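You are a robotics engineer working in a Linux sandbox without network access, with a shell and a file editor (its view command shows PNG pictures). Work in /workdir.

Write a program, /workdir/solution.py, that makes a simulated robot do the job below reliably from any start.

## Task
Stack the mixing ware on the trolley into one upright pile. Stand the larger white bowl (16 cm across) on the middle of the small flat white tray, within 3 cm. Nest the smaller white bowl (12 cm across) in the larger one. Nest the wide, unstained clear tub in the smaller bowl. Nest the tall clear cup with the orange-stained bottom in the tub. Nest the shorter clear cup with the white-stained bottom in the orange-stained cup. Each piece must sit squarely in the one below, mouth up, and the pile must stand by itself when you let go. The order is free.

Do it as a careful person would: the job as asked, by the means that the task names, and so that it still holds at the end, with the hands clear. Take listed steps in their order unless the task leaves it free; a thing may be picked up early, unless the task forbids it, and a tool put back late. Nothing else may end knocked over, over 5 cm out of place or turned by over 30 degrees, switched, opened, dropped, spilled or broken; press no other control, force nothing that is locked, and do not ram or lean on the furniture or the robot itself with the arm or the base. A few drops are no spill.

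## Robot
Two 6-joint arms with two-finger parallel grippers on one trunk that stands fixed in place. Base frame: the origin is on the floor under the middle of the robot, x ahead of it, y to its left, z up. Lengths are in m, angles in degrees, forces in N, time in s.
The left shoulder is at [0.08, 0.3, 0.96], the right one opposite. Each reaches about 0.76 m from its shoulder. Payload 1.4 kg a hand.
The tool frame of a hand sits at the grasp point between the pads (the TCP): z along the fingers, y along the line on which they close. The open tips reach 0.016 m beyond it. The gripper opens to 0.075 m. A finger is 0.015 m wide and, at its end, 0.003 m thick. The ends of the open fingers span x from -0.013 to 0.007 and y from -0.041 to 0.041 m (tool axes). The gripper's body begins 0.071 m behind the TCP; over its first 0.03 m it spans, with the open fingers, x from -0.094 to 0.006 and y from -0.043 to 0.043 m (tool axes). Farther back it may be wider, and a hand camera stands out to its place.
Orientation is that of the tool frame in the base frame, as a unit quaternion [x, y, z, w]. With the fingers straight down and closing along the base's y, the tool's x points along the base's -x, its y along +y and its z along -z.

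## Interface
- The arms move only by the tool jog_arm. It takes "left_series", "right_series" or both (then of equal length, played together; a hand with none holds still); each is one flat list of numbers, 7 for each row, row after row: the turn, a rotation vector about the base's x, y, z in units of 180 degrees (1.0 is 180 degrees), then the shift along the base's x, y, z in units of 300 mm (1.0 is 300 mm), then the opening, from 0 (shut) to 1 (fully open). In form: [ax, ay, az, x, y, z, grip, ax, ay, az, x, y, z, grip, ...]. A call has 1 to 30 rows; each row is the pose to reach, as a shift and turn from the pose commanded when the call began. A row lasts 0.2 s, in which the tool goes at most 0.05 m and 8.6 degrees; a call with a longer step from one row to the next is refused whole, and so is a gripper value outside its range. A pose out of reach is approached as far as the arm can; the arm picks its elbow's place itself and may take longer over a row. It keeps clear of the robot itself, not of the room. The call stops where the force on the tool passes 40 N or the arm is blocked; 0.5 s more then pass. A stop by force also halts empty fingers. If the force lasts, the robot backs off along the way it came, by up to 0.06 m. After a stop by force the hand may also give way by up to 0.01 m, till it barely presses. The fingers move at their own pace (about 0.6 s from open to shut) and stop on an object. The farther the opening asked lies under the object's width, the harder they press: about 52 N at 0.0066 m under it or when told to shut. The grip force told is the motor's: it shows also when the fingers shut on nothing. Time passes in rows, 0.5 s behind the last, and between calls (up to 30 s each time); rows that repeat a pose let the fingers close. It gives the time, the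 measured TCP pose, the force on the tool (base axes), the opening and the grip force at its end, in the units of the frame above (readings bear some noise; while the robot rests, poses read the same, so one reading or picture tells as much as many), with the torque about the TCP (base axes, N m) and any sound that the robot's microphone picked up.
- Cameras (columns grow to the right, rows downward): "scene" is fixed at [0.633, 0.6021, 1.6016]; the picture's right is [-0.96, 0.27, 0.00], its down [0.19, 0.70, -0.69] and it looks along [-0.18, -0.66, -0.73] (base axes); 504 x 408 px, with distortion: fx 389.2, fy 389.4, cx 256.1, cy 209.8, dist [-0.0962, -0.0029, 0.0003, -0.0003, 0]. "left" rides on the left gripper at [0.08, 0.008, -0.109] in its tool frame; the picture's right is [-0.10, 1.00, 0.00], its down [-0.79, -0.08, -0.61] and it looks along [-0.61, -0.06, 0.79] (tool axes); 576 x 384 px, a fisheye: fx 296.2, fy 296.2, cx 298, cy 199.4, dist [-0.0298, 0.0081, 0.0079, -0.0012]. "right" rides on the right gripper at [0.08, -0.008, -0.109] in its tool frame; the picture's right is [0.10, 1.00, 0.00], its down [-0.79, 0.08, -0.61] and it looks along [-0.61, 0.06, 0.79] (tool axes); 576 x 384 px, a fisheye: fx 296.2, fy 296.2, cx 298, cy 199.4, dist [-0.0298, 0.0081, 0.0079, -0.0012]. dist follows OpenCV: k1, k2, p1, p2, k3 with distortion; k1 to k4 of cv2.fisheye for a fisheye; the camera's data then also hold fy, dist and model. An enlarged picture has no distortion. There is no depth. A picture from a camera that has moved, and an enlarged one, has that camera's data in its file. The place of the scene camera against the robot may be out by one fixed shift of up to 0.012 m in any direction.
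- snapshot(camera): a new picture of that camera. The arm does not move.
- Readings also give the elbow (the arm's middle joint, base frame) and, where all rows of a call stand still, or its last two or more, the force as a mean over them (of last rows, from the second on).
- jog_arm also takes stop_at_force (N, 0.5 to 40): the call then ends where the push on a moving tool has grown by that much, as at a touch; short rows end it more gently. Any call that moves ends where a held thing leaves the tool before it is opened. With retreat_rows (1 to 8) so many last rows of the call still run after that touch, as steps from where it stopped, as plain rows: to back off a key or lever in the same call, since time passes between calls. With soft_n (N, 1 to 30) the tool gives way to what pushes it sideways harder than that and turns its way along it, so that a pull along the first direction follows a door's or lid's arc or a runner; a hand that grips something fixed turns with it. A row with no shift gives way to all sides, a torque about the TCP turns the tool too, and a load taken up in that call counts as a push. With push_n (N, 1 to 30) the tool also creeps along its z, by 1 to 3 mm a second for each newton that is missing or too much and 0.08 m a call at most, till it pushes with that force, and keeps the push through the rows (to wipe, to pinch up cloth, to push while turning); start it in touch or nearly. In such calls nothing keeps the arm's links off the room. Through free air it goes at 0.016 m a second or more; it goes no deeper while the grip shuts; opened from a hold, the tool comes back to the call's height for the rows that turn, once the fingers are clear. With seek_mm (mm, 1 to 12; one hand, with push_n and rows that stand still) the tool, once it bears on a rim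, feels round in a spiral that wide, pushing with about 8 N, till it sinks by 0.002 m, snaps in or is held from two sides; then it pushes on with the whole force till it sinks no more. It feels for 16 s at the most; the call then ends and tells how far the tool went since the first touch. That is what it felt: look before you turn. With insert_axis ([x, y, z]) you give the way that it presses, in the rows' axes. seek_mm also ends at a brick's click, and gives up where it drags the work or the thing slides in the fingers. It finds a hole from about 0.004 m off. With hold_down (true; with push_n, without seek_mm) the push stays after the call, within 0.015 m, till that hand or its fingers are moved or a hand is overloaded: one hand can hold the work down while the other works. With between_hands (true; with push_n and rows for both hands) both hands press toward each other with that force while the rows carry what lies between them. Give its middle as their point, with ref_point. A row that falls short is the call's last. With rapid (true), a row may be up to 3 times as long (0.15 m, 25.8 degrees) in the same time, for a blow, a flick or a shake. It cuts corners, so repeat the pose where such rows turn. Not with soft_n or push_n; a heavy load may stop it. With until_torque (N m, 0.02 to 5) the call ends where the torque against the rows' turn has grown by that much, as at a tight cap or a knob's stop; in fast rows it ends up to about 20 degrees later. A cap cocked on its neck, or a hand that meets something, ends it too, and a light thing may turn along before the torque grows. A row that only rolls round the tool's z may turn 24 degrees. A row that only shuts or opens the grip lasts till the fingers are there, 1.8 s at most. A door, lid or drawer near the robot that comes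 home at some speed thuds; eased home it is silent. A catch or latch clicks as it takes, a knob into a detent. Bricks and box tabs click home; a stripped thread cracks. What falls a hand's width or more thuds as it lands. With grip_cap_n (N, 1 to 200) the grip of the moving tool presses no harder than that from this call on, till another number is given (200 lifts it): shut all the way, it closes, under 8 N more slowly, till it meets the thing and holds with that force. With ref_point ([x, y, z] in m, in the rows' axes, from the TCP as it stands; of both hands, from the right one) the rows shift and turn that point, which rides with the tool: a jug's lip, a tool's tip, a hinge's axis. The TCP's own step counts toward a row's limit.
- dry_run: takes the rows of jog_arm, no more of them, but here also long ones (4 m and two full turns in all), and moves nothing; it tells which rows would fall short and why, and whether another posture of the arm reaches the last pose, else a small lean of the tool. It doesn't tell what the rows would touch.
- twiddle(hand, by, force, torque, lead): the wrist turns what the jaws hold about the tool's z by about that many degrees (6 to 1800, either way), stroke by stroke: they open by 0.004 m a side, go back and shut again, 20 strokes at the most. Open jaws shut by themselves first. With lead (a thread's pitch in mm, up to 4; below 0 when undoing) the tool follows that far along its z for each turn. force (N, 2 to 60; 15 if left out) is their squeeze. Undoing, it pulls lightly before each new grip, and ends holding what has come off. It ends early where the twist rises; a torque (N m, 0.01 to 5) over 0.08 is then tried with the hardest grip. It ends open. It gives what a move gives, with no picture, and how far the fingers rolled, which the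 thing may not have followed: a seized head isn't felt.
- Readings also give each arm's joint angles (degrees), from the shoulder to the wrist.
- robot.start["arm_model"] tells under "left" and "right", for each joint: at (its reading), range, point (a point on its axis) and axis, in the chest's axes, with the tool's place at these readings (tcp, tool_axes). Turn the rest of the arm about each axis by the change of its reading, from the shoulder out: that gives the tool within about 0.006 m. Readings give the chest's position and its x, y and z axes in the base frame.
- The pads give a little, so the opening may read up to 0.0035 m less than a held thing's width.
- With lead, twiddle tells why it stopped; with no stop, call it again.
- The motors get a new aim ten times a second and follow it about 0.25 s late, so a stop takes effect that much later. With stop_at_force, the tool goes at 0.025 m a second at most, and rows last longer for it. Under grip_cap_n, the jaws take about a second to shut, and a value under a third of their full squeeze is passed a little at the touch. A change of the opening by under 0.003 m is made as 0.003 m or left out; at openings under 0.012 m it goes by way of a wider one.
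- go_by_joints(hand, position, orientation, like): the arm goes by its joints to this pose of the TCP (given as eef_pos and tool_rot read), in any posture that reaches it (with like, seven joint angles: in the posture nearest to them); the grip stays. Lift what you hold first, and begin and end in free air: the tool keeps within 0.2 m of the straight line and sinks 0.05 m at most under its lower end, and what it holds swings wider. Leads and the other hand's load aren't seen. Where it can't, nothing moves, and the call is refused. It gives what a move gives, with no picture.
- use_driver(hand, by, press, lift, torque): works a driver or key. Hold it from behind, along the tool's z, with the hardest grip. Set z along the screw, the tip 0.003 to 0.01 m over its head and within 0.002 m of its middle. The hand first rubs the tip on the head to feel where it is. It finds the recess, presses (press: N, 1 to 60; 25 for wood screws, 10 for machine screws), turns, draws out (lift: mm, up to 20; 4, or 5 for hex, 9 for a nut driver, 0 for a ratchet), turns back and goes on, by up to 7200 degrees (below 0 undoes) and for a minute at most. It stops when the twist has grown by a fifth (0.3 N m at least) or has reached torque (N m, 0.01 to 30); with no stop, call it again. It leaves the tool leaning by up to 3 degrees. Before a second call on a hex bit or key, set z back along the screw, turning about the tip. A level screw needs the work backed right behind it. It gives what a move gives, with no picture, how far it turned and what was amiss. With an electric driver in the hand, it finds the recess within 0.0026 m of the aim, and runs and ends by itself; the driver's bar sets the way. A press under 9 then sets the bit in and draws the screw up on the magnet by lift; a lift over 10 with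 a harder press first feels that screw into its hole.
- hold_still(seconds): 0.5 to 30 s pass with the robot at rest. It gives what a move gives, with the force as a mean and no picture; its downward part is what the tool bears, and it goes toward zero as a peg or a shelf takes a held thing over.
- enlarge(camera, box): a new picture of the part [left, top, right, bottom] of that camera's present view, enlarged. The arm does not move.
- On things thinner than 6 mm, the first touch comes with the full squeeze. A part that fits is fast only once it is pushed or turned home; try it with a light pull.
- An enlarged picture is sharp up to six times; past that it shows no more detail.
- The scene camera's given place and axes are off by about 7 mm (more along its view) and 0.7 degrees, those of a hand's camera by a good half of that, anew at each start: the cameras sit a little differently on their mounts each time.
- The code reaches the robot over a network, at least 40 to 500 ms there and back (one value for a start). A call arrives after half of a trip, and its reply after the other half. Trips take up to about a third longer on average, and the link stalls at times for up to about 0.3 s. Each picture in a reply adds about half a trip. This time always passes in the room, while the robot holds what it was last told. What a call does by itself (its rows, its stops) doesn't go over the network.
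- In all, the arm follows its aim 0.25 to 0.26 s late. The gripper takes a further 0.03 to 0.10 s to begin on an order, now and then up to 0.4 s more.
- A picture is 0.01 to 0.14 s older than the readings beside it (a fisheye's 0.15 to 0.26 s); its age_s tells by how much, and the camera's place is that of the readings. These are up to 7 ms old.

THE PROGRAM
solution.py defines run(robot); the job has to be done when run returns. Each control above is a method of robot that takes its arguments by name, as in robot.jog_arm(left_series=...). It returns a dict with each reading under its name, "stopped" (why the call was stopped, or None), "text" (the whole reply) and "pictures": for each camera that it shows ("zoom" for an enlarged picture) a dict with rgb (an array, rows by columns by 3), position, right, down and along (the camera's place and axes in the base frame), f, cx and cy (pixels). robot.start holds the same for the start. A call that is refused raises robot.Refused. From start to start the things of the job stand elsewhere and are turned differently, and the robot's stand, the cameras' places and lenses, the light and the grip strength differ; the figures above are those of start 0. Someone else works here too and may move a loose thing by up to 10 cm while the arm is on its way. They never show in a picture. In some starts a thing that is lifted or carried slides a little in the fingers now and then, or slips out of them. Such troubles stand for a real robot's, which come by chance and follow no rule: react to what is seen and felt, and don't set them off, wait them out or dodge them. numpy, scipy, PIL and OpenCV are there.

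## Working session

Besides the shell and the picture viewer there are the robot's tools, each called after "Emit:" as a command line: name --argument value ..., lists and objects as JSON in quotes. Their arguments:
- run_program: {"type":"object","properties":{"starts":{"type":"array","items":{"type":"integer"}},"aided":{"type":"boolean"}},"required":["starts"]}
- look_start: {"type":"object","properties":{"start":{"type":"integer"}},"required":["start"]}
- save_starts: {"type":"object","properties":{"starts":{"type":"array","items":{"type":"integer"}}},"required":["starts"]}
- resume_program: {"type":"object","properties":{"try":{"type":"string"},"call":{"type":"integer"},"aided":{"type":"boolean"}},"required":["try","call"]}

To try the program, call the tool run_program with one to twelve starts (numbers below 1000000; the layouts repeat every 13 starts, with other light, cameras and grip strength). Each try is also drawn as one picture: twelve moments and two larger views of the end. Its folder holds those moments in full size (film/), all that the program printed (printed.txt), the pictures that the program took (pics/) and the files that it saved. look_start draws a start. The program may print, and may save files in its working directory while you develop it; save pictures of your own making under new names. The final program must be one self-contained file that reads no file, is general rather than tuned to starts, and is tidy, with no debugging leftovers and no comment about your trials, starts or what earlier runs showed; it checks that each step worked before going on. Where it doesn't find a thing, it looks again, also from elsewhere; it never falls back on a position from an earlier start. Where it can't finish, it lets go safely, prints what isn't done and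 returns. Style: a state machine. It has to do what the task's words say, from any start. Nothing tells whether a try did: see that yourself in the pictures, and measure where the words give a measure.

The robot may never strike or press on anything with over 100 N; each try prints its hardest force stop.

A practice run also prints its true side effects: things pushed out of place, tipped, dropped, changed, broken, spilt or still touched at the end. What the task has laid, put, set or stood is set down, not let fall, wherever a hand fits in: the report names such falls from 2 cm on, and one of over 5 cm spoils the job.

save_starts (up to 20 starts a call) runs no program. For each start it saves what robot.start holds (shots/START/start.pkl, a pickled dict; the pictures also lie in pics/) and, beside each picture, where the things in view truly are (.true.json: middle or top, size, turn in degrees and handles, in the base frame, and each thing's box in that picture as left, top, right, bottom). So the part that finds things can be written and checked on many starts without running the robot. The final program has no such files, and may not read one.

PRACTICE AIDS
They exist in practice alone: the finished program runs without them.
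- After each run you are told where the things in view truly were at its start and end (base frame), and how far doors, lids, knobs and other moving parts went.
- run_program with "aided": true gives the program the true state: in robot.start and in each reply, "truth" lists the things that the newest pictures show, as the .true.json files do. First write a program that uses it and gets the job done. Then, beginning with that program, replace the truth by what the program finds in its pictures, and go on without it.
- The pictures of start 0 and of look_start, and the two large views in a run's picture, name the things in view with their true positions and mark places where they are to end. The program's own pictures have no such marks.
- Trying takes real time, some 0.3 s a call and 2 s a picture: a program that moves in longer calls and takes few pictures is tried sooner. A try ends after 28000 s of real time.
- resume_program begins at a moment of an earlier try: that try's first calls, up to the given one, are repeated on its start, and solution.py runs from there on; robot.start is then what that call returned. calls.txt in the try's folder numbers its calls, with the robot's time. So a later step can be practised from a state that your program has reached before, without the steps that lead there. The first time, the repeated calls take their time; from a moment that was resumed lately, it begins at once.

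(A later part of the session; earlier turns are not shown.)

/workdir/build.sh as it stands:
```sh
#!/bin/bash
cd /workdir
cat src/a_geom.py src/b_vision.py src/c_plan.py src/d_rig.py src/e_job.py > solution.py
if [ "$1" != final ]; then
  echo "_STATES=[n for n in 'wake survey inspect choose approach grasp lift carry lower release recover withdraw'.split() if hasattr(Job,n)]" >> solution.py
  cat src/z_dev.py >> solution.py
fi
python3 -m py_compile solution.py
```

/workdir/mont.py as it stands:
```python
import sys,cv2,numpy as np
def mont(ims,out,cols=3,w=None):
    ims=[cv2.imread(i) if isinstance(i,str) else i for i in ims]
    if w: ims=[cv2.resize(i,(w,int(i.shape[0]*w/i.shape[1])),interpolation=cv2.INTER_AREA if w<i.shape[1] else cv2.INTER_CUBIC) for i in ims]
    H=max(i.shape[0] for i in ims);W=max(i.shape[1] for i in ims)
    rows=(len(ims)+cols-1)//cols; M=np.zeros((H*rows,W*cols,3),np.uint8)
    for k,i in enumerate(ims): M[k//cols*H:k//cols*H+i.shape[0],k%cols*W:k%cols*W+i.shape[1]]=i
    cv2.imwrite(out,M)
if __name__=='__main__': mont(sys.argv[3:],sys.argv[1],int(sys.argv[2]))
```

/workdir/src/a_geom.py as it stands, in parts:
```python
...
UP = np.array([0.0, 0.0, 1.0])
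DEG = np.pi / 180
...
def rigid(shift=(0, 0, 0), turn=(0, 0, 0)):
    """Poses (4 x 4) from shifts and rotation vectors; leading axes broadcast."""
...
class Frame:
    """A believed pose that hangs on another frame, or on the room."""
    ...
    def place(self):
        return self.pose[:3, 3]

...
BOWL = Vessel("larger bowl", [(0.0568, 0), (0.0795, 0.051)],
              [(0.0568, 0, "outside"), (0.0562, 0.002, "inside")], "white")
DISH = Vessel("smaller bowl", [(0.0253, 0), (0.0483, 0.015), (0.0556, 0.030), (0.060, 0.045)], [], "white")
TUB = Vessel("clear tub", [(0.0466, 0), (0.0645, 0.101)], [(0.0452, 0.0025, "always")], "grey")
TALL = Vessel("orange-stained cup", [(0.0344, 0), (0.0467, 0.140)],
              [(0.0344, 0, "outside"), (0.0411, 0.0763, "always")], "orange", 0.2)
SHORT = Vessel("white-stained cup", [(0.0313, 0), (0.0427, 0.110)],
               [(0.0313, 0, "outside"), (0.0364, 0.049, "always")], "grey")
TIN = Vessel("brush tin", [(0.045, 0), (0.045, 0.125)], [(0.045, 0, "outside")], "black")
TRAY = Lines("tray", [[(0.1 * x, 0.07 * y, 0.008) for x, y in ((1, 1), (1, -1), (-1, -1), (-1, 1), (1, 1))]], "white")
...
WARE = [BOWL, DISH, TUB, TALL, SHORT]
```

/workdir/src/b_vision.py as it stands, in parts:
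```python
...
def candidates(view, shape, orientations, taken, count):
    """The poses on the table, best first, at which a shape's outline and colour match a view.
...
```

```bash
cd /workdir; cat src/e_job.py src/z_dev.py; cat dev.py
```

```text
# ----------------------------------------------------------------- the job

# For each piece: how deep it is pinched, and how far its foot rests above the foot of the thing below.
PINCH_DEPTH = {BOWL: 0.022, DISH: 0.019, TUB: 0.022, TALL: 0.022, SHORT: 0.013}
SEAT_HEIGHT = {BOWL: 0.012, DISH: 0.004, TUB: 0.024, TALL: 0.004, SHORT: 0.044}
TURNS = rigid(turn=UP * np.arange(0, 360, 10)[:, None] * DEG)
STAND_OFF = 0.045


def top_of(thing):
    return thing.place[2] + (0.012 if thing.shape is TRAY else thing.shape.height)


class Job:
    def __init__(self, robot):
        self.rig = Rig(robot)
        self.things = {shape: Frame(shape=shape) for shape in [TRAY, *WARE, TIN]}
        self.level = 0
        self.arm = None

    @property
    def piece(self):
        return self.things[WARE[self.level]]

    @property
    def base(self):
        return self.things[([TRAY] + WARE)[self.level]]

    def posts(self, without=()):
        return posts_of([thing for thing in self.things.values() if thing not in without])

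    def seat(self):
        return rigid(apply(self.base.pose, UP[None] * SEAT_HEIGHT[self.piece.shape])[0])

    def run(self):
        state = self.wake
        while state:
            state = state()

    def wake(self):
        rig = self.rig
        courses = {}
        for arm in rig.arms:
            view = View(rig.robot.start["pictures"][arm.name], arm.camera)
            Fit([(view, Frame(parent=arm.tool, shape=FINGERS))], [Doubt(arm.camera, 0.003, 0.3 * DEG)]).solve()
            mount = rigid(arm.camera.local[:3, 3])
            raised = shifted(arm.read @ mount, UP * 0.035)
            tilted = advanced(raised, UP * 0.125, np.array([0, -42 * DEG, 0]))
            course = np.vstack([between(arm.read @ mount, raised, [0.5, 1]), between(raised, tilted, np.arange(1, 8) / 7)]) @ inverse(mount)
            courses[arm] = np.vstack([course, between(course[-1], arm.home, np.minimum(np.arange(1, 12) / 10, 1))])
        rig.play(courses)
        return self.survey

    def survey(self):
        rig = self.rig
        wide = rig.look_wide()
        sights = []
        for shape, thing in self.things.items():
            best = (0, None, None)
            for _, pose in candidates(wide, shape, rigid(turn=UP * np.arange(0, 180, 9)[:, None] * DEG) if shape is TRAY else [np.eye(4)], 3):
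                thing.local = pose
                view = rig.look_at([thing], 0.03)
                Fit([(view, thing)], [Doubt(thing, 0.008, (DEG, DEG, 5 * DEG * (shape is TRAY)))]).solve()
                best = max(best, (support(view, thing), thing.local, view), key=lambda b: b[0])
                if best[0] > 0.6:
                    break
            thing.local = best[1]
            sights.append((best[2], thing))
        doubts = [Doubt(rig.scene, 0.01, 0.6 * DEG)]
        for _, thing in sights:
            yaw = np.arctan2(thing.pose[1, 0], thing.pose[0, 0])
            ray = thing.place - rig.scene.place
            thing.local = rigid(thing.place + ray * (TABLE_Z - thing.place[2]) / ray[2], UP * yaw)
            doubts.append(Doubt(thing, (0.05, 0.05, 0), (0, 0, 2 * DEG * (thing.shape is TRAY))))
        Fit(sights, doubts).polish((6, 5, 4, 3, 3, 2, 2, 2))
        for arm in rig.arms:
            self.sight_hand(arm, 0.012, 3 * DEG)
        return self.choose

    def sight_hand(self, arm, shift, turn):
        view = self.rig.look_from(arm)
        sights = [(view, thing) for thing in self.things.values() if thing.parent is None]
        Fit(sights, [Doubt(arm.tool, shift, turn)]).solve()
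        return view

    def placing_cost(self, arm, poses):
        """Cost of tool poses that seat the piece."""
        piece, base = self.piece, self.base
        seat = self.seat()
        rise = top_of(base) - seat[2, 3] + 0.025
        pile = [self.things[shape] for shape in WARE[:self.level]]
        cost = 0
        for height in (0, rise, rise + 0.02):
            strain, gap = judge(arm, shifted(poses, UP * height), self.posts([piece, *pile]), posts_of(pile))
            cost = cost + (strain + crowding(gap) + np.where(gap < 0.008, np.inf, 0)) / 2
        return cost + 4 * hidden_part(arm, poses, hull_of(Frame(seat, shape=piece.shape), None), self.rig.scene.place)

    def choose(self):
        piece = self.piece
        pinches, awkward = pinch_poses(piece.shape, PINCH_DEPTH[piece.shape])
        around = TURNS[:, None] @ pinches
        back = TURNS[:, :3, :3] @ wall_up(Frame(shape=piece.shape), pinches[0, :3, 3]) @ piece.pose[:3, :3].T
        options = []
        for arm in self.rig.arms:
            poses = piece.pose @ around
            cost = awkward + self.placing_cost(arm, self.seat() @ around).min(0)
            for way in (0, STAND_OFF * back[:, None], UP * 0.025):
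                strain, gap = judge(arm, shifted(poses, way + np.zeros(3)), self.posts([piece]), posts_of([piece]))
                cost = cost + (strain + crowding(gap) + np.where(gap < 0.008, np.inf, 0)) / 2
            best = np.unravel_index(cost.argmin(), cost.shape)
            options.append((cost[best], arm, around[best]))
        self.cost, self.arm, self.pinch = min(options, key=lambda option: option[0])
        return self.approach

    def stand_off(self, distance=STAND_OFF):
        pose = self.piece.pose @ self.pinch
        return shifted(pose, distance * wall_up(self.piece, pose[:3, 3]))

    def approach(self):
        rig, arm = self.rig, self.arm
        arm.opening = 0.036
        rig.follow(arm, find_route(arm, self.stand_off(), self.posts()), 0.045)
        self.sight_hand(arm, 0.008, 1.5 * DEG)
        rig.settle(arm, self.stand_off(0.035), 0.003)
        return self.grasp

    def grasp(self):
        rig, arm = self.rig, self.arm
        rig.nudge(arm, self.stand_off(0.004))
        self.sight_hand(arm, 0.003, 0.7 * DEG)
        rig.settle(arm, self.stand_off(0))
        rig.set_opening(arm, 0.0)
        self.piece.hang_on(arm.tool)
        return self.lift

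    def sight_load(self, shift, turn):
        piece = self.piece
        view = self.rig.look_from(self.arm)
        Fit([(view, piece)], [Doubt(piece, shift, turn, self.pinch[:3, 3])]).solve()
        return view

    def lift(self):
        rig, arm = self.rig, self.arm
        rig.nudge(arm, shifted(arm.tool.pose, UP * 0.03))
        self.sight_load(0.003, np.array([5, 5, 8]) * DEG)
        return self.carry

    def carry(self):
        rig, arm, piece = self.rig, self.arm, self.piece
        poses = self.seat() @ TURNS @ inverse(piece.local)
        turn = np.linalg.norm(difference(arm.tool.pose, poses)[1], axis=-1)
        cost = self.placing_cost(arm, poses) + 0.3 * turn ** 2
        self.turn = TURNS[cost.argmin()]
        self.rise = top_of(self.base) - self.seat()[2, 3] + 0.025
        goal = shifted(poses[cost.argmin()], UP * self.rise)
        rig.follow(arm, find_route(arm, goal, self.posts([piece]), hull_of(piece, arm.tool)), 0.03)
        return self.lower

    def over_seat(self, height):
        return shifted(self.seat() @ self.turn @ inverse(self.piece.local), UP * height)

    def watch(self, shift, turn):
        rig, arm, piece = self.rig, self.arm, self.piece
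        self.sight_load(0.001, 1.5 * DEG)
        view = rig.look_at([piece, self.base])
        Fit([(view, piece)], [Doubt(arm.tool, shift, turn)]).solve()

    def lower(self):
        rig, arm = self.rig, self.arm
        self.watch(0.007, 2 * DEG)
        rig.settle(arm, self.over_seat(self.rise - 0.012), 0.002)
        self.watch(0.002, 0.7 * DEG)
        for height in ([self.rise / 2] if self.rise > 0.09 else []) + [0.012]:
            rig.nudge(arm, self.over_seat(height))
            self.watch(0.002, 0.7 * DEG)
        rig.settle(arm, self.over_seat(0.001))
        self.watch(0.0015, 0.5 * DEG)
        return self.release

    def release(self):
        rig, arm, piece = self.rig, self.arm, self.piece
        piece.hang_on(None)
        rig.set_opening(arm, 0.016)
        rig.nudge(arm, shifted(arm.tool.pose, STAND_OFF * wall_up(piece, arm.tool.place)))
        rig.follow(arm, find_route(arm, arm.home, self.posts()), 0.045)
        view = rig.look_at([piece], 0.03)
        Fit([(view, piece)], [Doubt(piece, (0.004, 0.004, 0.015 if piece.shape is SHORT else 0.004), (3 * DEG, 3 * DEG, 0), piece.shape.middle)]).solve()
        self.level += 1
        return self.choose if self.level < len(WARE) else None


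def run(robot):
    Job(robot).run()


# ======================= DEV HOOKS (not in the final file) =======================
import pickle as _pk, time as _time, traceback as _tb
np.set_printoptions(precision=1, suppress=True, linewidth=170)
_SH={'bowl':BOWL,'dish':DISH,'tub':TUB,'tall':TALL,'short':SHORT,'tray':TRAY,'tin':TIN}
_NM={v:k for k,v in _SH.items()}; _NM[FINGERS]='fingers'
_LOG=[]; _TRUTH={}; _OUT=open('dev.txt','w'); _PICS=[]; _ST={'job':None,'n':0,'state':''}
def _say(*a): print(*a,file=_OUT,flush=True)
def _truth(rep):
    for o in rep.get('truth') or []:
        n={'mixing bowl':'bowl','weighing dish':'dish','clear tub':'tub','brush tin':'tin'}.get(o['name'])
        if o['name']=='mixing cup': n='tall' if max(o['size'])>0.125 else 'short'
        if o['name']=='mixing tray' and o['size'][0]<0.25: n='tray'
        if n: _TRUTH[n]=o
class _Proxy:
    def __init__(s,r): s._r=r; s.start=r.start; s.Refused=r.Refused; _LOG.append(('start',{},r.start)); _truth(r.start)
    def __getattr__(s,k):
        f=getattr(s._r,k)
        def g(**kw):
            rep=f(**kw); _ST['n']+=1; _LOG.append((k,kw,rep)); _truth(rep)
            for p in rep.get('pictures',{}).values(): p['n']=_ST['n']
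            if k=='jog_arm':
                for a in _ST['job'].rig.arms:
                    if a.name+'_series' in kw:
                        sh,tu=difference(a.aim,a.reading(rep))
                        _say('   #%d t%.1f jog %s rows %d'%(_ST['n'],rep['time'],a.name[0],len(kw[a.name+'_series'])//7),np.array(rep[a.name+'_eef_pos'])*1e3,'lag',sh*1e3,'%.1f'%np.degrees(np.linalg.norm(tu)),'F',rep[a.name+'_contact_force'],'w %.4f %.0f'%(rep[a.name+'_grip_width'],rep[a.name+'_gripper_force']),rep['stopped'] or '',*[v for kk,v in rep.items() if 'out of reach' in kk or 'sound' in kk or 'hear' in kk])
            return rep
        return g
def _desc(t):
    n=_NM[t.shape]; c=apply(t.pose,t.shape.middle[None]*(t.shape is not TRAY))[0]
    s='%s %s lean %.1f'%(n,c*1e3,np.degrees(lean_of(t.pose)))
    if n in _TRUTH: s+=' (true %s tilt %s err %s)'%(np.array(_TRUTH[n]['centre'])*1e3,_TRUTH[n]['tilt'],(c-_TRUTH[n]['centre'])*1e3)
    return s
_polish=Fit.polish
def _polish2(self,*a,**k):
    r=_polish(self,*a,**k)
    sup=[]
    for v,t in self.sights:
        tr=Trace(v,t,72)
        if len(tr.pixels)>=10: sup.append('%s %.2f/%.1f'%(_NM[t.shape],tr.support(),tr.share))
    d=self.doubts[0]; who=_NM.get(d.frame.shape,'cam/tool'); x=np.zeros(6); x[d.open]=self.values[:d.open.sum()]
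    v=self.sights[0][0]
    _say('   #%s fit %s in %s'%(v.picture.get('n',0),who,'scene' if v.camera.parent is None else 'hand'),x[:3]*1e3,np.degrees(x[3:]),' '.join(sup),'|',_desc(self.sights[0][1]) if len(self.sights)==1 and self.sights[0][1].shape is not FINGERS else '')
    _PICS.append((v.picture.get('n',0),_ST['state'],[Trace(w,t,72).pixels.astype(np.float32) for w,t in self.sights if w is v],[(_NM[t.shape],t.pose.copy()) for w,t in self.sights if w is v],v.camera.pose.copy(),v.picture))
    return r
Fit.polish=_polish2
def _wrap(name):
    f=getattr(Job,name)
    def g(self,*a,**k):
        _ST['state']=name; _say('==',name,'level',self.level)
        r=f(self,*a,**k)
        if name=='choose' and r==self.approach:
            P=self.piece.pose@self.pinch; _say('   arm',self.arm.name,'cost %.2f'%self.cost,'at',P[:3,3]*1e3,'z',(P[:3,2]*100).round(),'x',(P[:3,0]*100).round())
        if name in('survey','release','inspect'):
            for t in self.things.values(): _say('     ',_desc(t))
        return r
    g.__name__=name; setattr(Job,name,g)
for _n in _STATES: _wrap(_n)
_init=Job.__init__
def _init2(self,robot): _ST['job']=self; _init(self,robot)
Job.__init__=_init2
_run=run
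def run(robot):
    t0=_time.process_time()
    try: _run(_Proxy(robot))
    except Exception: _say(_tb.format_exc()); print('CRASH',_tb.format_exc()[-300:])
    _say('cpu',_time.process_time()-t0)
    _pk.dump((_LOG,_PICS),open('log.pkl','wb'))
"""offline helpers"""
import pickle,glob,os,sys,json,time
from mont import mont
for _f in sorted(glob.glob('/workdir/src/[a-h]_*.py')):
    if 'explore' not in _f: exec(compile(open(_f).read(),_f,'exec'))
np.set_printoptions(precision=1,suppress=True,linewidth=170)
NAMES={'bowl':BOWL,'dish':DISH,'tub':TUB,'tall':TALL,'short':SHORT,'tray':TRAY,'tin':TIN}
def things(T):
    out={}
    for o in T:
        n={'mixing bowl':'bowl','weighing dish':'dish','clear tub':'tub','brush tin':'tin'}.get(o['name'])
        if o['name']=='mixing cup': n='tall' if max(o['size'])>0.125 else 'short'
        if o['name']=='mixing tray' and o['size'][0]<0.25: n='tray'
        if n: out[n]=o
    return out
def truth_frames(T):
    return {n:Frame(rigid([*o['centre'][:2],.8],UP*o['yaw']*DEG*(n=='tray')),shape=NAMES[n]) for n,o in things(T).items()}
def tool_of(rep,h):
    return rigid(rep[h+'_eef_pos'],Rotation.from_quat(rep[h+'_tool_rot']).as_rotvec())
def overlay(view,ths,k=1.0,text=''):
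    im=cv2.resize(view.picture['rgb'][...,::-1],None,fx=k,fy=k,interpolation=cv2.INTER_CUBIC)
    for j,t in enumerate(ths):
        for u in Trace(view,t,72).pixels: cv2.circle(im,(int((u[0]+.5)*k),int((u[1]+.5)*k)),1,[(255,0,0),(0,0,255),(0,160,0),(255,0,255)][j%4],-1)
    cv2.putText(im,text,(4,16),0,.5,(0,255,255),1)
    return im
```

```bash
cd /workdir; ls runs runs/004*; cat runs/004*/dev.txt | cut -c1-230 | head -120; cat t_find.py
```

```text
runs:
002_start13
003_start11
003_start12
003_start3
004_start1

runs/004_start1:
calls.txt
dev.txt
film
film.png
log.pkl
pics
printed.txt
solution.py
== wake level 0
   #0 fit cam/tool in hand [-1.4  1.9 -2.1] [-0.   0.1  0.4] fingers 0.81/1.0 | 
   #0 fit cam/tool in hand [ 4.   1.4 -2.4] [-0.1  0.2  0.3] fingers 0.90/1.0 | 
   #1 t4.8 jog l rows 20 [ 263.2  300.5 1112.3] lag [3.2 0.5 2.3] 0.7 F [1.3, -1.6, 3.2] w 0.0751 0 
   #1 t4.8 jog r rows 20 [ 261.6 -300.  1111.9] lag [1.6 0.  1.9] 0.5 F [0.7, 0.4, 2.4] w 0.0751 0 
== survey level 0
   #3 fit tray in scene [ 3.7 -2.5  2.9] [ 0.2  0.1 -0.5] tray 0.94/1.0 | tray [477.5  -1.3 802.9] lean 0.3 (true [480.   0. 806.] tilt 0 err [-2.5 -1.3 -3.1])
   #4 fit bowl in scene [-2.4 -0.2 -0.1] [-0.1  0.3  0. ] bowl 0.83/1.0 | bowl [667.7  34.8 825.4] lean 0.3 (true [670.  38. 826.] tilt 0 err [-2.3 -3.2 -0.6])
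   #5 fit dish in scene [ 4.4 -1.4  2.1] [-0.1  0.3  0. ] dish 0.97/1.0 | dish [469.5 198.6 824.6] lean 0.3 (true [470. 200. 823.] tilt 0 err [-0.5 -1.4  1.6])
   #6 fit tub in scene [-4.   2.1 -1.4] [0.4 0.9 0. ] tub 0.24/1.0 | tub [ 826.7 -268.3  849.1] lean 1.0 (true [ 470. -180.  850.] tilt 0 err [356.7 -88.3  -0.9])
   #7 fit tub in scene [2.5 9.5 9.7] [ 0.1 -0.5  0. ] tub 0.28/1.0 | tub [687.   39.4 860.2] lean 0.5 (true [ 470. -180.  850.] tilt 0 err [217.  219.4  10.2])
   #8 fit tub in scene [-1.9  3.6 -3. ] [-0.6  1.4  0. ] tub 0.42/1.0 | tub [ 584.3 -160.8  847.4] lean 1.5 (true [ 470. -180.  850.] tilt 0 err [114.3  19.2  -2.6])
   #9 fit tall in scene [-1.8  1.2  0. ] [-0.3  0.8  0. ] tall 0.88/1.0 | tall [ 624.2 -133.4  870. ] lean 0.9 (true [ 629. -130.  870.] tilt 0 err [-4.8 -3.4  0. ])
   #10 fit short in scene [-1.5  1.8  0.6] [0.  0.7 0. ] short 0.88/1.0 | short [684.1 201.8 855.6] lean 0.7 (true [685. 205. 855.] tilt 0 err [-0.9 -3.2  0.6])
   #11 fit tin in scene [-3.6  2.8 -2.6] [-0.4 -0.4  0. ] tin 0.87/1.0 | tin [431.  353.3 859.9] lean 0.6 (true [434. 353. 862.] tilt 0 err [-3.   0.3 -2.1])
   #3 fit cam/tool in scene [ 0.  -3.6 -1.6] [-0.5 -0.   0. ] tray 0.94/1.0 bowl 0.83/1.0 dish 0.97/1.0 tub 0.40/1.0 tall 0.88/1.0 short 0.88/1.0 tin 0.88/1.0 | 
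   #12 fit cam/tool in hand [-2.5  0.9 -0.8] [-0.4 -0.1  2.3] tray 0.92/1.0 bowl 0.72/1.0 dish 0.88/1.0 tub 0.07/1.0 tall 0.52/1.0 short 0.62/1.0 tin 0.82/0.9 | 
   #13 fit cam/tool in hand [ 3.8 -1.2  7. ] [ 1.1  1.9 -2.6] tray 0.81/1.0 bowl 0.55/1.0 dish 0.89/1.0 tub 0.09/1.0 tall 0.49/1.0 short 0.44/1.0 tin 0.62/1.0 | 
      tray [482.2  -0.1 800. ] lean 0.0 (true [480.   0. 806.] tilt 0 err [ 2.2 -0.1 -6. ])
      bowl [673.   36.1 825.5] lean 0.0 (true [670.  38. 826.] tilt 0 err [ 3.  -1.9 -0.5])
      dish [474.2 200.  822.5] lean 0.0 (true [470. 200. 823.] tilt 0 err [ 4.2  0.  -0.5])
      tub [ 590.8 -158.6  850.5] lean 0.0 (true [ 470. -180.  850.] tilt 0 err [120.8  21.4   0.5])
      tall [ 629.6 -131.9  870. ] lean 0.0 (true [ 629. -130.  870.] tilt 0 err [ 0.6 -1.9  0. ])
      short [688.7 203.1 855. ] lean 0.0 (true [685. 205. 855.] tilt 0 err [ 3.7 -1.9  0. ])
      tin [439.  353.3 862.5] lean 0.0 (true [434. 353. 862.] tilt 0 err [5.  0.3 0.5])
== choose level 0
   arm left cost 0.00 at [611.9  81.3 846.1] z [ 51.   2. -86.] x [-50. -81. -31.]
== approach level 0
   #14 t15.4 jog l rows 13 [594.2  92.7 889.6] lag [-1.2  1.   4.4] 0.6 F [-8.5, 4.0, -0.6] w 0.0360 0 
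   #15 fit cam/tool in hand [-0.4  1.3  2.3] [ 0.   0.4 -0.1] tray 0.72/0.2 bowl 0.82/1.0 dish 0.96/0.5 tall 0.06/0.1 short 0.29/1.0 tin 0.70/0.3 | 
   #16 t17.0 jog l rows 3 [597.5  89.  878. ] lag [-1.8  1.7  4. ] 0.5 F [-5.6, 3.4, -1.7] w 0.0360 0 
== grasp level 0
   #17 t18.4 jog l rows 4 [608.5  81.3 849.6] lag [-1.6  2.3  3.5] 0.4 F [-11.3, 4.2, 1.0] w 0.0360 0 
   #18 fit cam/tool in hand [ 0.   0.3 -0.3] [ 0.1  0.2 -0.1] tray 0.58/0.2 bowl 0.76/1.0 dish 0.97/0.4 short 0.19/1.0 tin 0.67/0.1 | 
   #19 t19.8 jog l rows 2 [612.5  79.1 849.5] lag [1.  1.8 6.7] 0.5 F [-1.7, 1.3, 0.3] w 0.0360 0 
   #20 t20.9 jog l rows 2 [611.   78.6 846.2] lag [2.  0.8 6.6] 0.7 F [-6.4, 2.9, 0.3] w 0.0360 0 
   #21 t22.3 jog l rows 2 [611.5  78.  846.8] lag [2.5 0.2 7.2] 0.9 F [-6.2, 2.5, 0.9] w 0.0023 54 
== lift level 0
   #22 t23.8 jog l rows 4 [602.3  81.8 854.7] lag [ -6.7   4.  -14.9] 2.2 F [-2.1, 1.6, -2.8] w 0.0023 54 
   #23 fit bowl in hand [-0.2  0.4  0.2] [-2.1 -0.4  1.9] bowl 0.70/1.0 | bowl [664.2  42.1 831.7] lean 2.7 (true [661.  44. 830.] tilt 3 err [ 3.2 -1.9  1.7])
== carry level 0
   #24 t26.8 jog l rows 10 [415.6  44.9 873.9] lag [-5.2  3.6 -9.6] 2.6 F [4.2, -3.6, -2.0] w 0.0023 54 
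== lower level 0
   #25 fit bowl in hand [-0.1  0.1  0.1] [-0.1  0.1  0.1] bowl 0.69/1.0 | bowl [475.6   3.4 849.7] lean 2.6 (true [472.   5. 848.] tilt 3 err [ 3.6 -1.6  1.7])
   #26 fit cam/tool in scene [0.5 2.7 1.8] [ 0.4 -0.5  0. ] bowl 0.80/1.0 | bowl [474.6   5.  847.5] lean 2.2 (true [472.   5. 848.] tilt 3 err [ 2.6 -0.  -0.5])
   #27 t28.4 jog l rows 2 [421.5  41.3 873.8] lag [-5.9  5.1 -9.9] 2.5 F [1.3, -0.6, -1.0] w 0.0023 54 
   #28 fit bowl in hand [ 0. -0.  0.] [ 0.1 -0.  -0.1] bowl 0.69/1.0 | bowl [481.7   1.5 850.3] lean 0.2 (true [480.   2. 851.] tilt 1 err [ 1.7 -0.5 -0.7])
   #29 fit cam/tool in scene [-0.2 -0.8 -0.2] [-0.5 -0.   0.2] bowl 0.82/1.0 | bowl [482.1   1.4 850.2] lean 0.6 (true [480.   2. 851.] tilt 1 err [ 2.1 -0.6 -0.8])
   #30 t29.9 jog l rows 2 [423.2  39.4 873.5] lag [-4.3  4.4 -8.9] 2.1 F [3.1, -2.5, -0.6] w 0.0023 54 
   #31 fit bowl in hand [-0.  0.  0.] [0. 0. 0.] bowl 0.69/1.0 | bowl [484.1  -0.6 851. ] lean 0.4 (true [482.   0. 852.] tilt 0 err [ 2.1 -0.6 -1. ])
   #32 fit cam/tool in scene [-0.1 -0.1 -0.4] [-0.   0.1 -0. ] bowl 0.83/1.0 | bowl [484.1  -0.6 851.3] lean 0.4 (true [481.   0. 852.] tilt 0 err [ 3.1 -0.6 -0.7])
   #33 t31.6 jog l rows 3 [422.5  39.3 869.5] lag [-3.4  3.5 -0.4] 1.4 F [0.0, -0.1, 1.0] w 0.0023 54 
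   #34 t32.6 jog l rows 2 [421.1  40.8 858.8] lag [-4.   4.2 -2.6] 1.3 F [-2.2, 2.2, -0.7] w 0.0023 54 
   #35 t33.6 jog l rows 2 [421.1  40.7 858.9] lag [-4.6  4.7 -4.8] 1.3 F [-2.9, 2.7, -0.9] w 0.0023 54 
   #36 t34.7 jog l rows 2 [421.4  40.  861.5] lag [-4.8  4.6 -4.3] 1.4 F [-3.5, 2.3, -1.1] w 0.0023 54 
   #37 fit bowl in hand [-0.  0.  0.] [-0.  0.  0.] bowl 0.68/1.0 | bowl [482.   -0.1 839. ] lean 0.1 (true [480.   0. 840.] tilt 0 err [ 2.  -0.1 -1. ])
   #38 fit cam/tool in scene [-0.1 -0.4  0.3] [-0.  -0.1  0. ] bowl 0.82/1.0 | bowl [482.5  -0.2 838.9] lean 0.1 (true [480.   0. 840.] tilt 0 err [ 2.5 -0.2 -1.1])
== release level 0
   #39 t36.4 jog l rows 2 [422.9  38.7 861.9] lag [-3.3  3.3 -3.9] 0.9 F [-1.9, 1.4, -1.1] w 0.0162 0 
   #40 t38.0 jog l rows 5 [410.8  47.8 899.2] lag [-0.5  1.8 -7.7] 0.8 F [-0.1, 0.5, -2.0] w 0.0162 0 
   #41 t41.1 jog l rows 12 [ 258.9  297.2 1109.7] lag [ 0.6 -0.1 -2.2] 0.1 F [-3.0, 0.1, -5.6] w 0.0162 0 
   #42 fit bowl in scene [ 0.5 -1.1 -1.5] [-0.1 -0.1  0. ] bowl 0.84/1.0 | bowl [483.   -1.2 837.4] lean 0.1 (true [480.  -1. 838.] tilt 0 err [ 3.  -0.2 -0.6])
      tray [482.2  -0.1 800. ] lean 0.0 (true [480.   0. 806.] tilt 0 err [ 2.2 -0.1 -6. ])
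      bowl [483.   -1.2 837.4] lean 0.1 (true [480.  -1. 838.] tilt 0 err [ 3.  -0.2 -0.6])
      dish [474.2 200.  822.5] lean 0.0 (true [470. 200. 823.] tilt 0 err [ 4.2  0.  -0.5])
      tub [ 590.8 -158.6  850.5] lean 0.0 (true [ 470. -180.  850.] tilt 0 err [120.8  21.4   0.5])
      tall [ 629.6 -131.9  870. ] lean 0.0 (true [ 629. -130.  870.] tilt 0 err [ 0.6 -1.9  0. ])
      short [688.7 203.1 855. ] lean 0.0 (true [685. 205. 855.] tilt 0 err [ 3.7 -1.9  0. ])
      tin [439.  353.3 862.5] lean 0.0 (true [434. 353. 862.] tilt 0 err [5.  0.3 0.5])
== choose level 1
   arm left cost 0.03 at [421.7 175.  842.7] z [ 36. -19. -91.] x [-40.  85. -33.]
== approach level 1
   #43 t44.2 jog l rows 10 [407.2 170.3 887.1] lag [-3.7  2.4 -1.4] 0.9 F [-3.5, 2.1, -0.3] w 0.0362 0 
   #44 fit cam/tool in hand [-2.8  3.2 -0.9] [ 0.2  0.1 -0. ] tray 0.31/1.0 bowl 0.36/1.0 dish 0.90/1.0 tub 0.07/1.0 tall 0.08/1.0 short 0.59/1.0 | 
   #45 t45.9 jog l rows 2 [414.6 166.6 881.6] lag [ 1.5 -0.6  3.9] 0.8 F [-3.2, 2.2, 1.3] w 0.0362 0 
   #46 t46.9 jog l rows 2 [408.9 169.6 874.6] lag [ 1.  -0.5  2.1] 0.6 F [0.4, -0.3, 1.3] w 0.0362 0 
== grasp level 1
   #47 t48.3 jog l rows 4 [415.8 171.  848.9] lag [ 1.1 -2.1  4.9] 0.5 F [-0.1, -0.9, 2.2] w 0.0362 0 
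   #48 fit cam/tool in hand [-1.3 -1.4 -0.4] [ 0.2 -0.1  0.3] tray 0.14/1.0 bowl 0.23/1.0 dish 0.84/1.0 tub 0.10/1.0 tall 0.18/1.0 short 0.57/0.8 | 
   #49 t49.8 jog l rows 2 [416.7 176.1 841.1] lag [ 0.5 -0.6  4.3] 0.3 F [-0.7, -0.1, 1.7] w 0.0362 0 
   #50 t50.8 jog l rows 2 [416.5 175.5 839.9] lag [-0.3  0.2  2.5] 0.3 F [-2.9, 0.6, 0.9] w 0.0362 0 
   #51 t51.8 jog l rows 2 [417.  175.  840.1] lag [-0.6  0.5  0.8] 0.4 F [-0.1, -0.5, 0.6] w 0.0362 0 
   #52 t52.9 jog l rows 2 [416.9 174.7 840.2] lag [-1.   0.6 -0.7] 0.5 F [-1.9, 0.5, -0.9] w 0.0362 0 
   #53 t53.9 jog l rows 2 [416.8 174.6 840.4] lag [-1.5  0.5 -2. ] 0.4 F [0.8, 0.0, -0.5] w 0.0362 0 
   #54 t55.1 jog l rows 2 [423.  174.2 844.4] lag [4.7 0.1 2. ] 1.3 F [-0.6, -0.3, 0.4] w 0.0038 54 
== lift level 1
   #55 t56.5 jog l rows 4 [411.9 177.5 861.9] lag [ -6.4   3.4 -10.5] 2.0 F [0.1, 0.6, -3.0] w 0.0038 54 
   #56 fit dish in hand [1.5 0.8 4. ] [-3.1  1.5 -0.7] dish 0.79/1.0 | dish [463.1 202.5 839.1] lean 5.2 (true [459. 204. 839.] tilt 5 err [ 4.1 -1.5  0.1])
== carry level 1
   #57 t59.7 jog l rows 11 [426.9 -26.  925.2] lag [-3.5  1.6 -3.1] 1.6 F [0.5, 0.9, -1.4] w 0.0038 54 
== lower level 1
   #58 fit dish in hand [ 0.1 -0.   0.1] [-0.1  0.4 -0.1] dish 0.71/1.0 | dish [479.1   0.  905.6] lean 2.0 (true [476.   2. 903.] tilt 2 err [ 3.1 -2.   2.6])
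   #59 fit cam/tool in scene [ 2.7 -0.6  2.4] [-0.4  0.6  0.2] dish 0.82/1.0 | dish [478.4   2.1 902.8] lean 1.9 (true [476.   2. 903.] tilt 2 err [ 2.4  0.1 -0.2])
   #60 t61.2 jog l rows 2 [432.5 -30.6 923.2] lag [-2.   0.4  0.7] 1.4 F [0.9, 0.2, 1.1] w 0.0038 54 
   #61 t62.2 jog l rows 2 [430.4 -28.5 914.5] lag [-2.6  1.2 -4.2] 1.5 F [2.9, -1.6, 1.3] w 0.0038 54 
   #62 t63.2 jog l rows 2 [429.6 -28.3 914.7] lag [-4.   2.2 -8.9] 1.8 F [-1.5, 3.5, -2.7] w 0.0038 54 
   #63 t64.2 jog l rows 2 [431.3 -29.8 919.8] lag [-3.6  1.7 -8.5] 1.6 F [-0.3, 1.1, -1.5] w 0.0038 54 
   #64 fit dish in hand [ 0.1 -0.   0. ] [-0.1  0.2 -0.1] dish 0.73/1.0 | dish [483.4  -1.8 898.7] lean 0.1 (true [481.  -2. 899.] tilt 0 err [ 2.4  0.2 -0.3])
   #65 fit cam/tool in scene [-0.  -0.1  0.2] [-0.1  0.1  0. ] dish 0.85/1.0 | dish [483.5  -1.8 898.7] lean 0.2 (true [481.  -2. 899.] tilt 0 err [ 2.5  0.2 -0.3])
   #66 t66.5 jog l rows 6 [431.6 -30.4 880.5] lag [-2.9  0.5  0.4] 1.1 F [0.8, -1.1, -0.5] w 0.0038 54 
   #67 fit dish in hand [-0.2 -0.   0.2] [-0.   0.1  0.1] dish 0.73/1.0 | dish [483.7  -2.5 859.6] lean 0.8 (true [481.  -3. 860.] tilt 1 err [ 2.7  0.5 -0.4])
   #68 fit cam/tool in scene [-0.2  0.3  0.1] [-0.2 -0.   0.1] dish 0.89/1.0 | dish [484.2  -2.5 859.8] lean 0.9 (true [481.  -3. 860.] tilt 1 err [ 3.2  0.5 -0.2])
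   #69 t68.1 jog l rows 3 [430.8 -29.3 860.6] lag [-2.8  0.4  0.7] 0.8 F [2.4, -3.7, 0.7] w 0.0038 54 
   #70 fit dish in hand [-0.1 -0.   0.1] [0.1 0.1 0. ] dish 0.80/1.0 | dish [483.1  -1.2 839.9] lean 0.2 (true [480.  -1. 840.] tilt 0 err [ 3.1 -0.2 -0.1])
   #71 fit cam/tool in scene [ 0.   0.2 -0.1] [ 0.1 -0.1 -0.1] dish 0.90/1.0 | dish [483.1  -1.1 840. ] lean 0.2 (true [480.  -1. 840.] tilt 0 err [ 3.1 -0.1  0. ])
== release level 1
   #72 t69.6 jog l rows 2 [432.2 -29.2 860.9] lag [-1.4  0.5  1. ] 0.4 F [0.5, -1.9, 0.8] w 0.0159 0 
   #73 t71.2 jog l rows 5 [424.4 -32.2 893.5] lag [ -0.2   2.4 -10.2] 1.1 F [0.1, 1.2, -1.9] w 0.0159 0 
   #74 t74.5 jog l rows 13 [ 259.   297.9 1112.9] lag [3.3 0.  0.7] 0.4 F [0.4, -0.8, 2.7] w 0.0159 0 
   #75 fit dish in scene [-0.1 -0.  -0.6] [ 0.1 -0.1  0. ] dish 0.97/1.0 | dish [483.   -1.1 839.5] lean 0.3 (true [480.  -1. 839.] tilt 0 err [ 3.  -0.1  0.5])
      tray [482.2  -0.1 800. ] lean 0.0 (true [480.   0. 806.] tilt 0 err [ 2.2 -0.1 -6. ])
      bowl [483.   -1.2 837.4] lean 0.1 (true [480.  -1. 838.] tilt 0 err [ 3.  -0.2 -0.6])
      dish [483.   -1.1 839.5] lean 0.3 (true [480.  -1. 839.] tilt 0 err [ 3.  -0.1  0.5])
      tub [ 590.8 -158.6  850.5] lean 0.0 (true [ 470. -180.  850.] tilt 0 err [120.8  21.4   0.5])
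      tall [ 629.6 -131.9  870. ] lean 0.0 (true [ 629. -130.  870.] tilt 0 err [ 0.6 -1.9  0. ])
      short [688.7 203.1 855. ] lean 0.0 (true [685. 205. 855.] tilt 0 err [ 3.7 -1.9  0. ])
      tin [439.  353.3 862.5] lean 0.0 (true [434. 353. 862.] tilt 0 err [5.  0.3 0.5])
== choose level 2
   arm right cost 0.62 at [ 534.8 -185.6  895.7] z [ 31. -21. -93.] x [-42.  84. -34.]
== approach level 2
from dev import *
cases=[(d[6:],pickle.load(open(d+'/start.pkl','rb'))['pictures']['scene'],json.load(open(d+'/pics/000_scene.true.json'))['things']) for d in sorted(glob.glob('shots/*'),key=lambda d:int(d[6:]))]
L,_=pickle.load(open('runs/004_start1/log.pkl','rb')); cases.append(('r4',L[2][2]['pictures']['scene'],L[0][2]['truth']))
ims=[]
for name,p,tr in cases:
    v=View(p,Frame(camera_pose(p)))
    T=truth_frames(tr); out=name+' g%.2f'%v.grain; t0=time.time()
    for n,f in T.items():
        if n=='tray': continue
        c=candidates(v,f.shape,[np.eye(4)],[],5)
        ok=[np.linalg.norm(P[:2,3]-f.place[:2])<.045 for _,P in c]
        i=ok.index(True) if any(ok) else -1
        out+=' | %s #%d %.2f/%.2f'%(n,i,c[i][0],max([s for (s,_),o in zip(c,ok) if not o]))
    print(out)
    if name in('0','2','7'):
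        m=colour_maps(v); ims+=[(np.dstack([m['grey'],m['white'],m['orange']])*255).astype(np.uint8)]
mont(ims,'v/a.png',3)
```

View /workdir/start0/pics/000_scene.png

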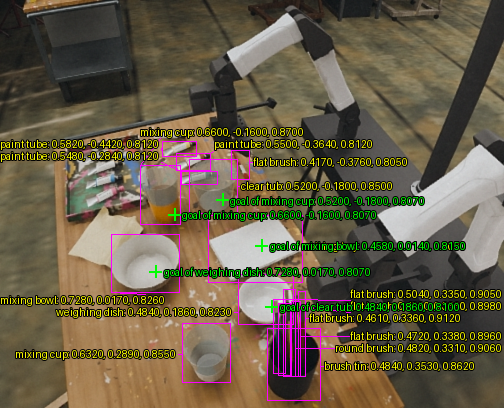

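```bash
cd /workdir; python3 - <<'E'
s=open('src/e_job.py').read()
s=s.replace("""        self.things = {shape: Frame(shape=shape) for shape in [TRAY, *WARE, TIN]}""","""        self.things = {shape: Frame(shape=shape) for shape in [TRAY, BOWL, DISH, TALL, SHORT, TIN, TUB]}""")
s=s.replace("""            for _, pose in candidates(wide, shape, rigid(turn=UP * np.arange(0, 180, 9)[:, None] * DEG) if shape is TRAY else [np.eye(4)], 3):""",
"""            taken = [(*t.place[:2], 0.08) for _, t in sights]
            for _, pose in candidates(wide, shape, rigid(turn=UP * np.arange(0, 180, 9)[:, None] * DEG) if shape is TRAY else [np.eye(4)], taken, 6):""")
open('src/e_job.py','w').write(s)
E
./build.sh
```

```text
(no output)
```

Emit:
run_program --starts '[1,2]' --aided true

```text
start 1: the program ran to its end; ended at 107 s after 106 calls; force stops 0; side effects: taboret cup is still touched; picture: runs/005_start1/film.png
truly, at the start (base frame, m): mixing bowl middle [0.67, 0.038, 0.826], turned 84.0 degrees; mixing tray middle [0.48, 0.0, 0.806], turned 90.0 degrees; weighing dish middle [0.47, 0.2, 0.823], turned 90.0 degrees; clear tub middle [0.47, -0.18, 0.85], turned 90.0 degrees; mixing cup middle [0.629, -0.13, 0.87], turned -31.0 degrees; mixing cup middle [0.685, 0.205, 0.855], turned -35.0 degrees; flat brush middle [0.367, -0.376, 0.805], turned 94.0 degrees; round brush middle [0.432, 0.331, 0.906], turned -94.0 degrees; flat brush middle [0.411, 0.336, 0.912], turned -96.0 degrees; flat brush middle [0.422, 0.338, 0.896], turned -95.0 degrees; paint tube middle [0.498, -0.284, 0.812], turned 173.0 degrees; flat brush middle [0.443, 0.336, 0.898], turned -93.0 degrees; flat brush middle [0.454, 0.335, 0.905], turned -92.0 degrees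; paint tube middle [0.5, -0.364, 0.812], turned -171.0 degrees; brush tin middle [0.434, 0.353, 0.862], turned 90.0 degrees; paint tube middle [0.532, -0.442, 0.812], turned -173.0 degrees
truly, at the end (base frame, m): mixing bowl middle [0.479, -0.002, 0.838], turned 83.0 degrees; mixing tray middle [0.48, 0.0, 0.806], turned 90.0 degrees; weighing dish middle [0.479, -0.003, 0.839], turned 93.0 degrees; clear tub middle [0.479, -0.003, 0.889], turned 119.0 degrees; mixing cup middle [0.623, -0.13, 0.893], turned -25.0 degrees; mixing cup middle [0.685, 0.205, 0.855], turned -35.0 degrees; paint tube middle [0.498, -0.284, 0.812], turned 173.0 degrees; paint rag middle [0.768, -0.114, 0.805], its own corners [[0.776, -0.209, 0.832], [0.699, -0.128, 0.801], [0.744, -0.002, 0.801], [0.876, -0.091, 0.801]], 92% lying open; paint tube middle [0.774, -0.275, 0.816], turned -168.0 degrees; flat brush middle [0.411, 0.336, 0.912], turned -96.0 degrees; paint tube middle [0.5, -0.364, 0.812], turned -171.0 degrees; round brush middle [0.433, 0.338, 0.91], turned -94.0 degrees; flat brush middle [0.422, 0.339, 0.896], turned -95.0 degrees; paint tube middle [0.775, -0.34, 0.816], turned 176.0 degrees; flat brush middle [0.443, 0.337, 0.898], turned -93.0 degrees; flat brush middle [0.454, 0.335, 0.905], turned -92.0 degrees
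CRASH             ~~~~~~~~~~~^^^^^^^^^^^^^^^^^^^
  File "solution.py", line 643, in as_read
    out[..., :3, :3] = poses[..., :3, :3] @ self.tool.pose[:3, :3].T @ self.read[:3, :3]
                       ~~~~~^^^^^^^^^^^^^
IndexError: too many indices for array: array is 0-dimensional, but 2 were indexed

start 2: the program ran to its end; ended at 185 s after 179 calls; force stops 0; side effects: none; picture: runs/005_start2/film.png
truly, at the start (base frame, m): mixing bowl middle [0.637, 0.012, 0.826], turned 19.0 degrees; mixing tray middle [0.373, 0.027, 0.806], turned 167.0 degrees; weighing dish middle [0.547, 0.23, 0.823], turned -112.0 degrees; clear tub middle [0.426, -0.173, 0.85], turned -173.0 degrees; mixing cup middle [0.56, -0.16, 0.87], turned 90.0 degrees; mixing cup middle [0.7, 0.197, 0.855], turned -122.0 degrees; paint tube middle [0.448, -0.284, 0.812], turned 173.0 degrees; flat brush middle [0.403, 0.334, 0.904], turned -94.0 degrees; paint tube middle [0.45, -0.364, 0.812], turned -171.0 degrees; flat brush middle [0.392, 0.336, 0.897], turned -95.0 degrees; round brush middle [0.38, 0.331, 0.906], turned -97.0 degrees; brush tin middle [0.384, 0.353, 0.862], turned 89.0 degrees; flat brush middle [0.317, -0.376, 0.805], turned 94.0 degrees; flat brush middle [0.37, 0.339, 0.896], turned -98.0 degrees; flat brush middle [0.36, 0.339, 0.911], turned -95.0 degrees; paint tube middle [0.482, -0.442, 0.812], turned -173.0 degrees
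truly, at the end (base frame, m): mixing bowl middle [0.374, 0.027, 0.838], turned 27.0 degrees; mixing tray middle [0.373, 0.027, 0.806], turned 167.0 degrees; weighing dish middle [0.377, 0.028, 0.839], turned -110.0 degrees; clear tub middle [0.377, 0.028, 0.889], turned -113.0 degrees; mixing cup middle [0.385, 0.031, 0.912], turned 150.0 degrees; mixing cup middle [0.385, 0.031, 0.917], turned -138.0 degrees; flat brush middle [0.36, 0.339, 0.911], turned -95.0 degrees; round brush middle [0.38, 0.331, 0.906], turned -97.0 degrees; flat brush middle [0.37, 0.339, 0.896], turned -98.0 degrees; flat brush middle [0.392, 0.336, 0.897], turned -95.0 degrees; flat brush middle [0.403, 0.334, 0.904], turned -94.0 degrees; brush tin middle [0.384, 0.353, 0.862], turned 89.0 degrees; flat brush middle [0.317, -0.376, 0.805], turned 94.0 degrees; paint tube middle [0.448, -0.284, 0.812], turned 173.0 degrees; paint tube middle [0.45, -0.364, 0.812], turned -171.0 degrees; paint tube middle [0.482, -0.442, 0.812], turned -173.0 degrees
```

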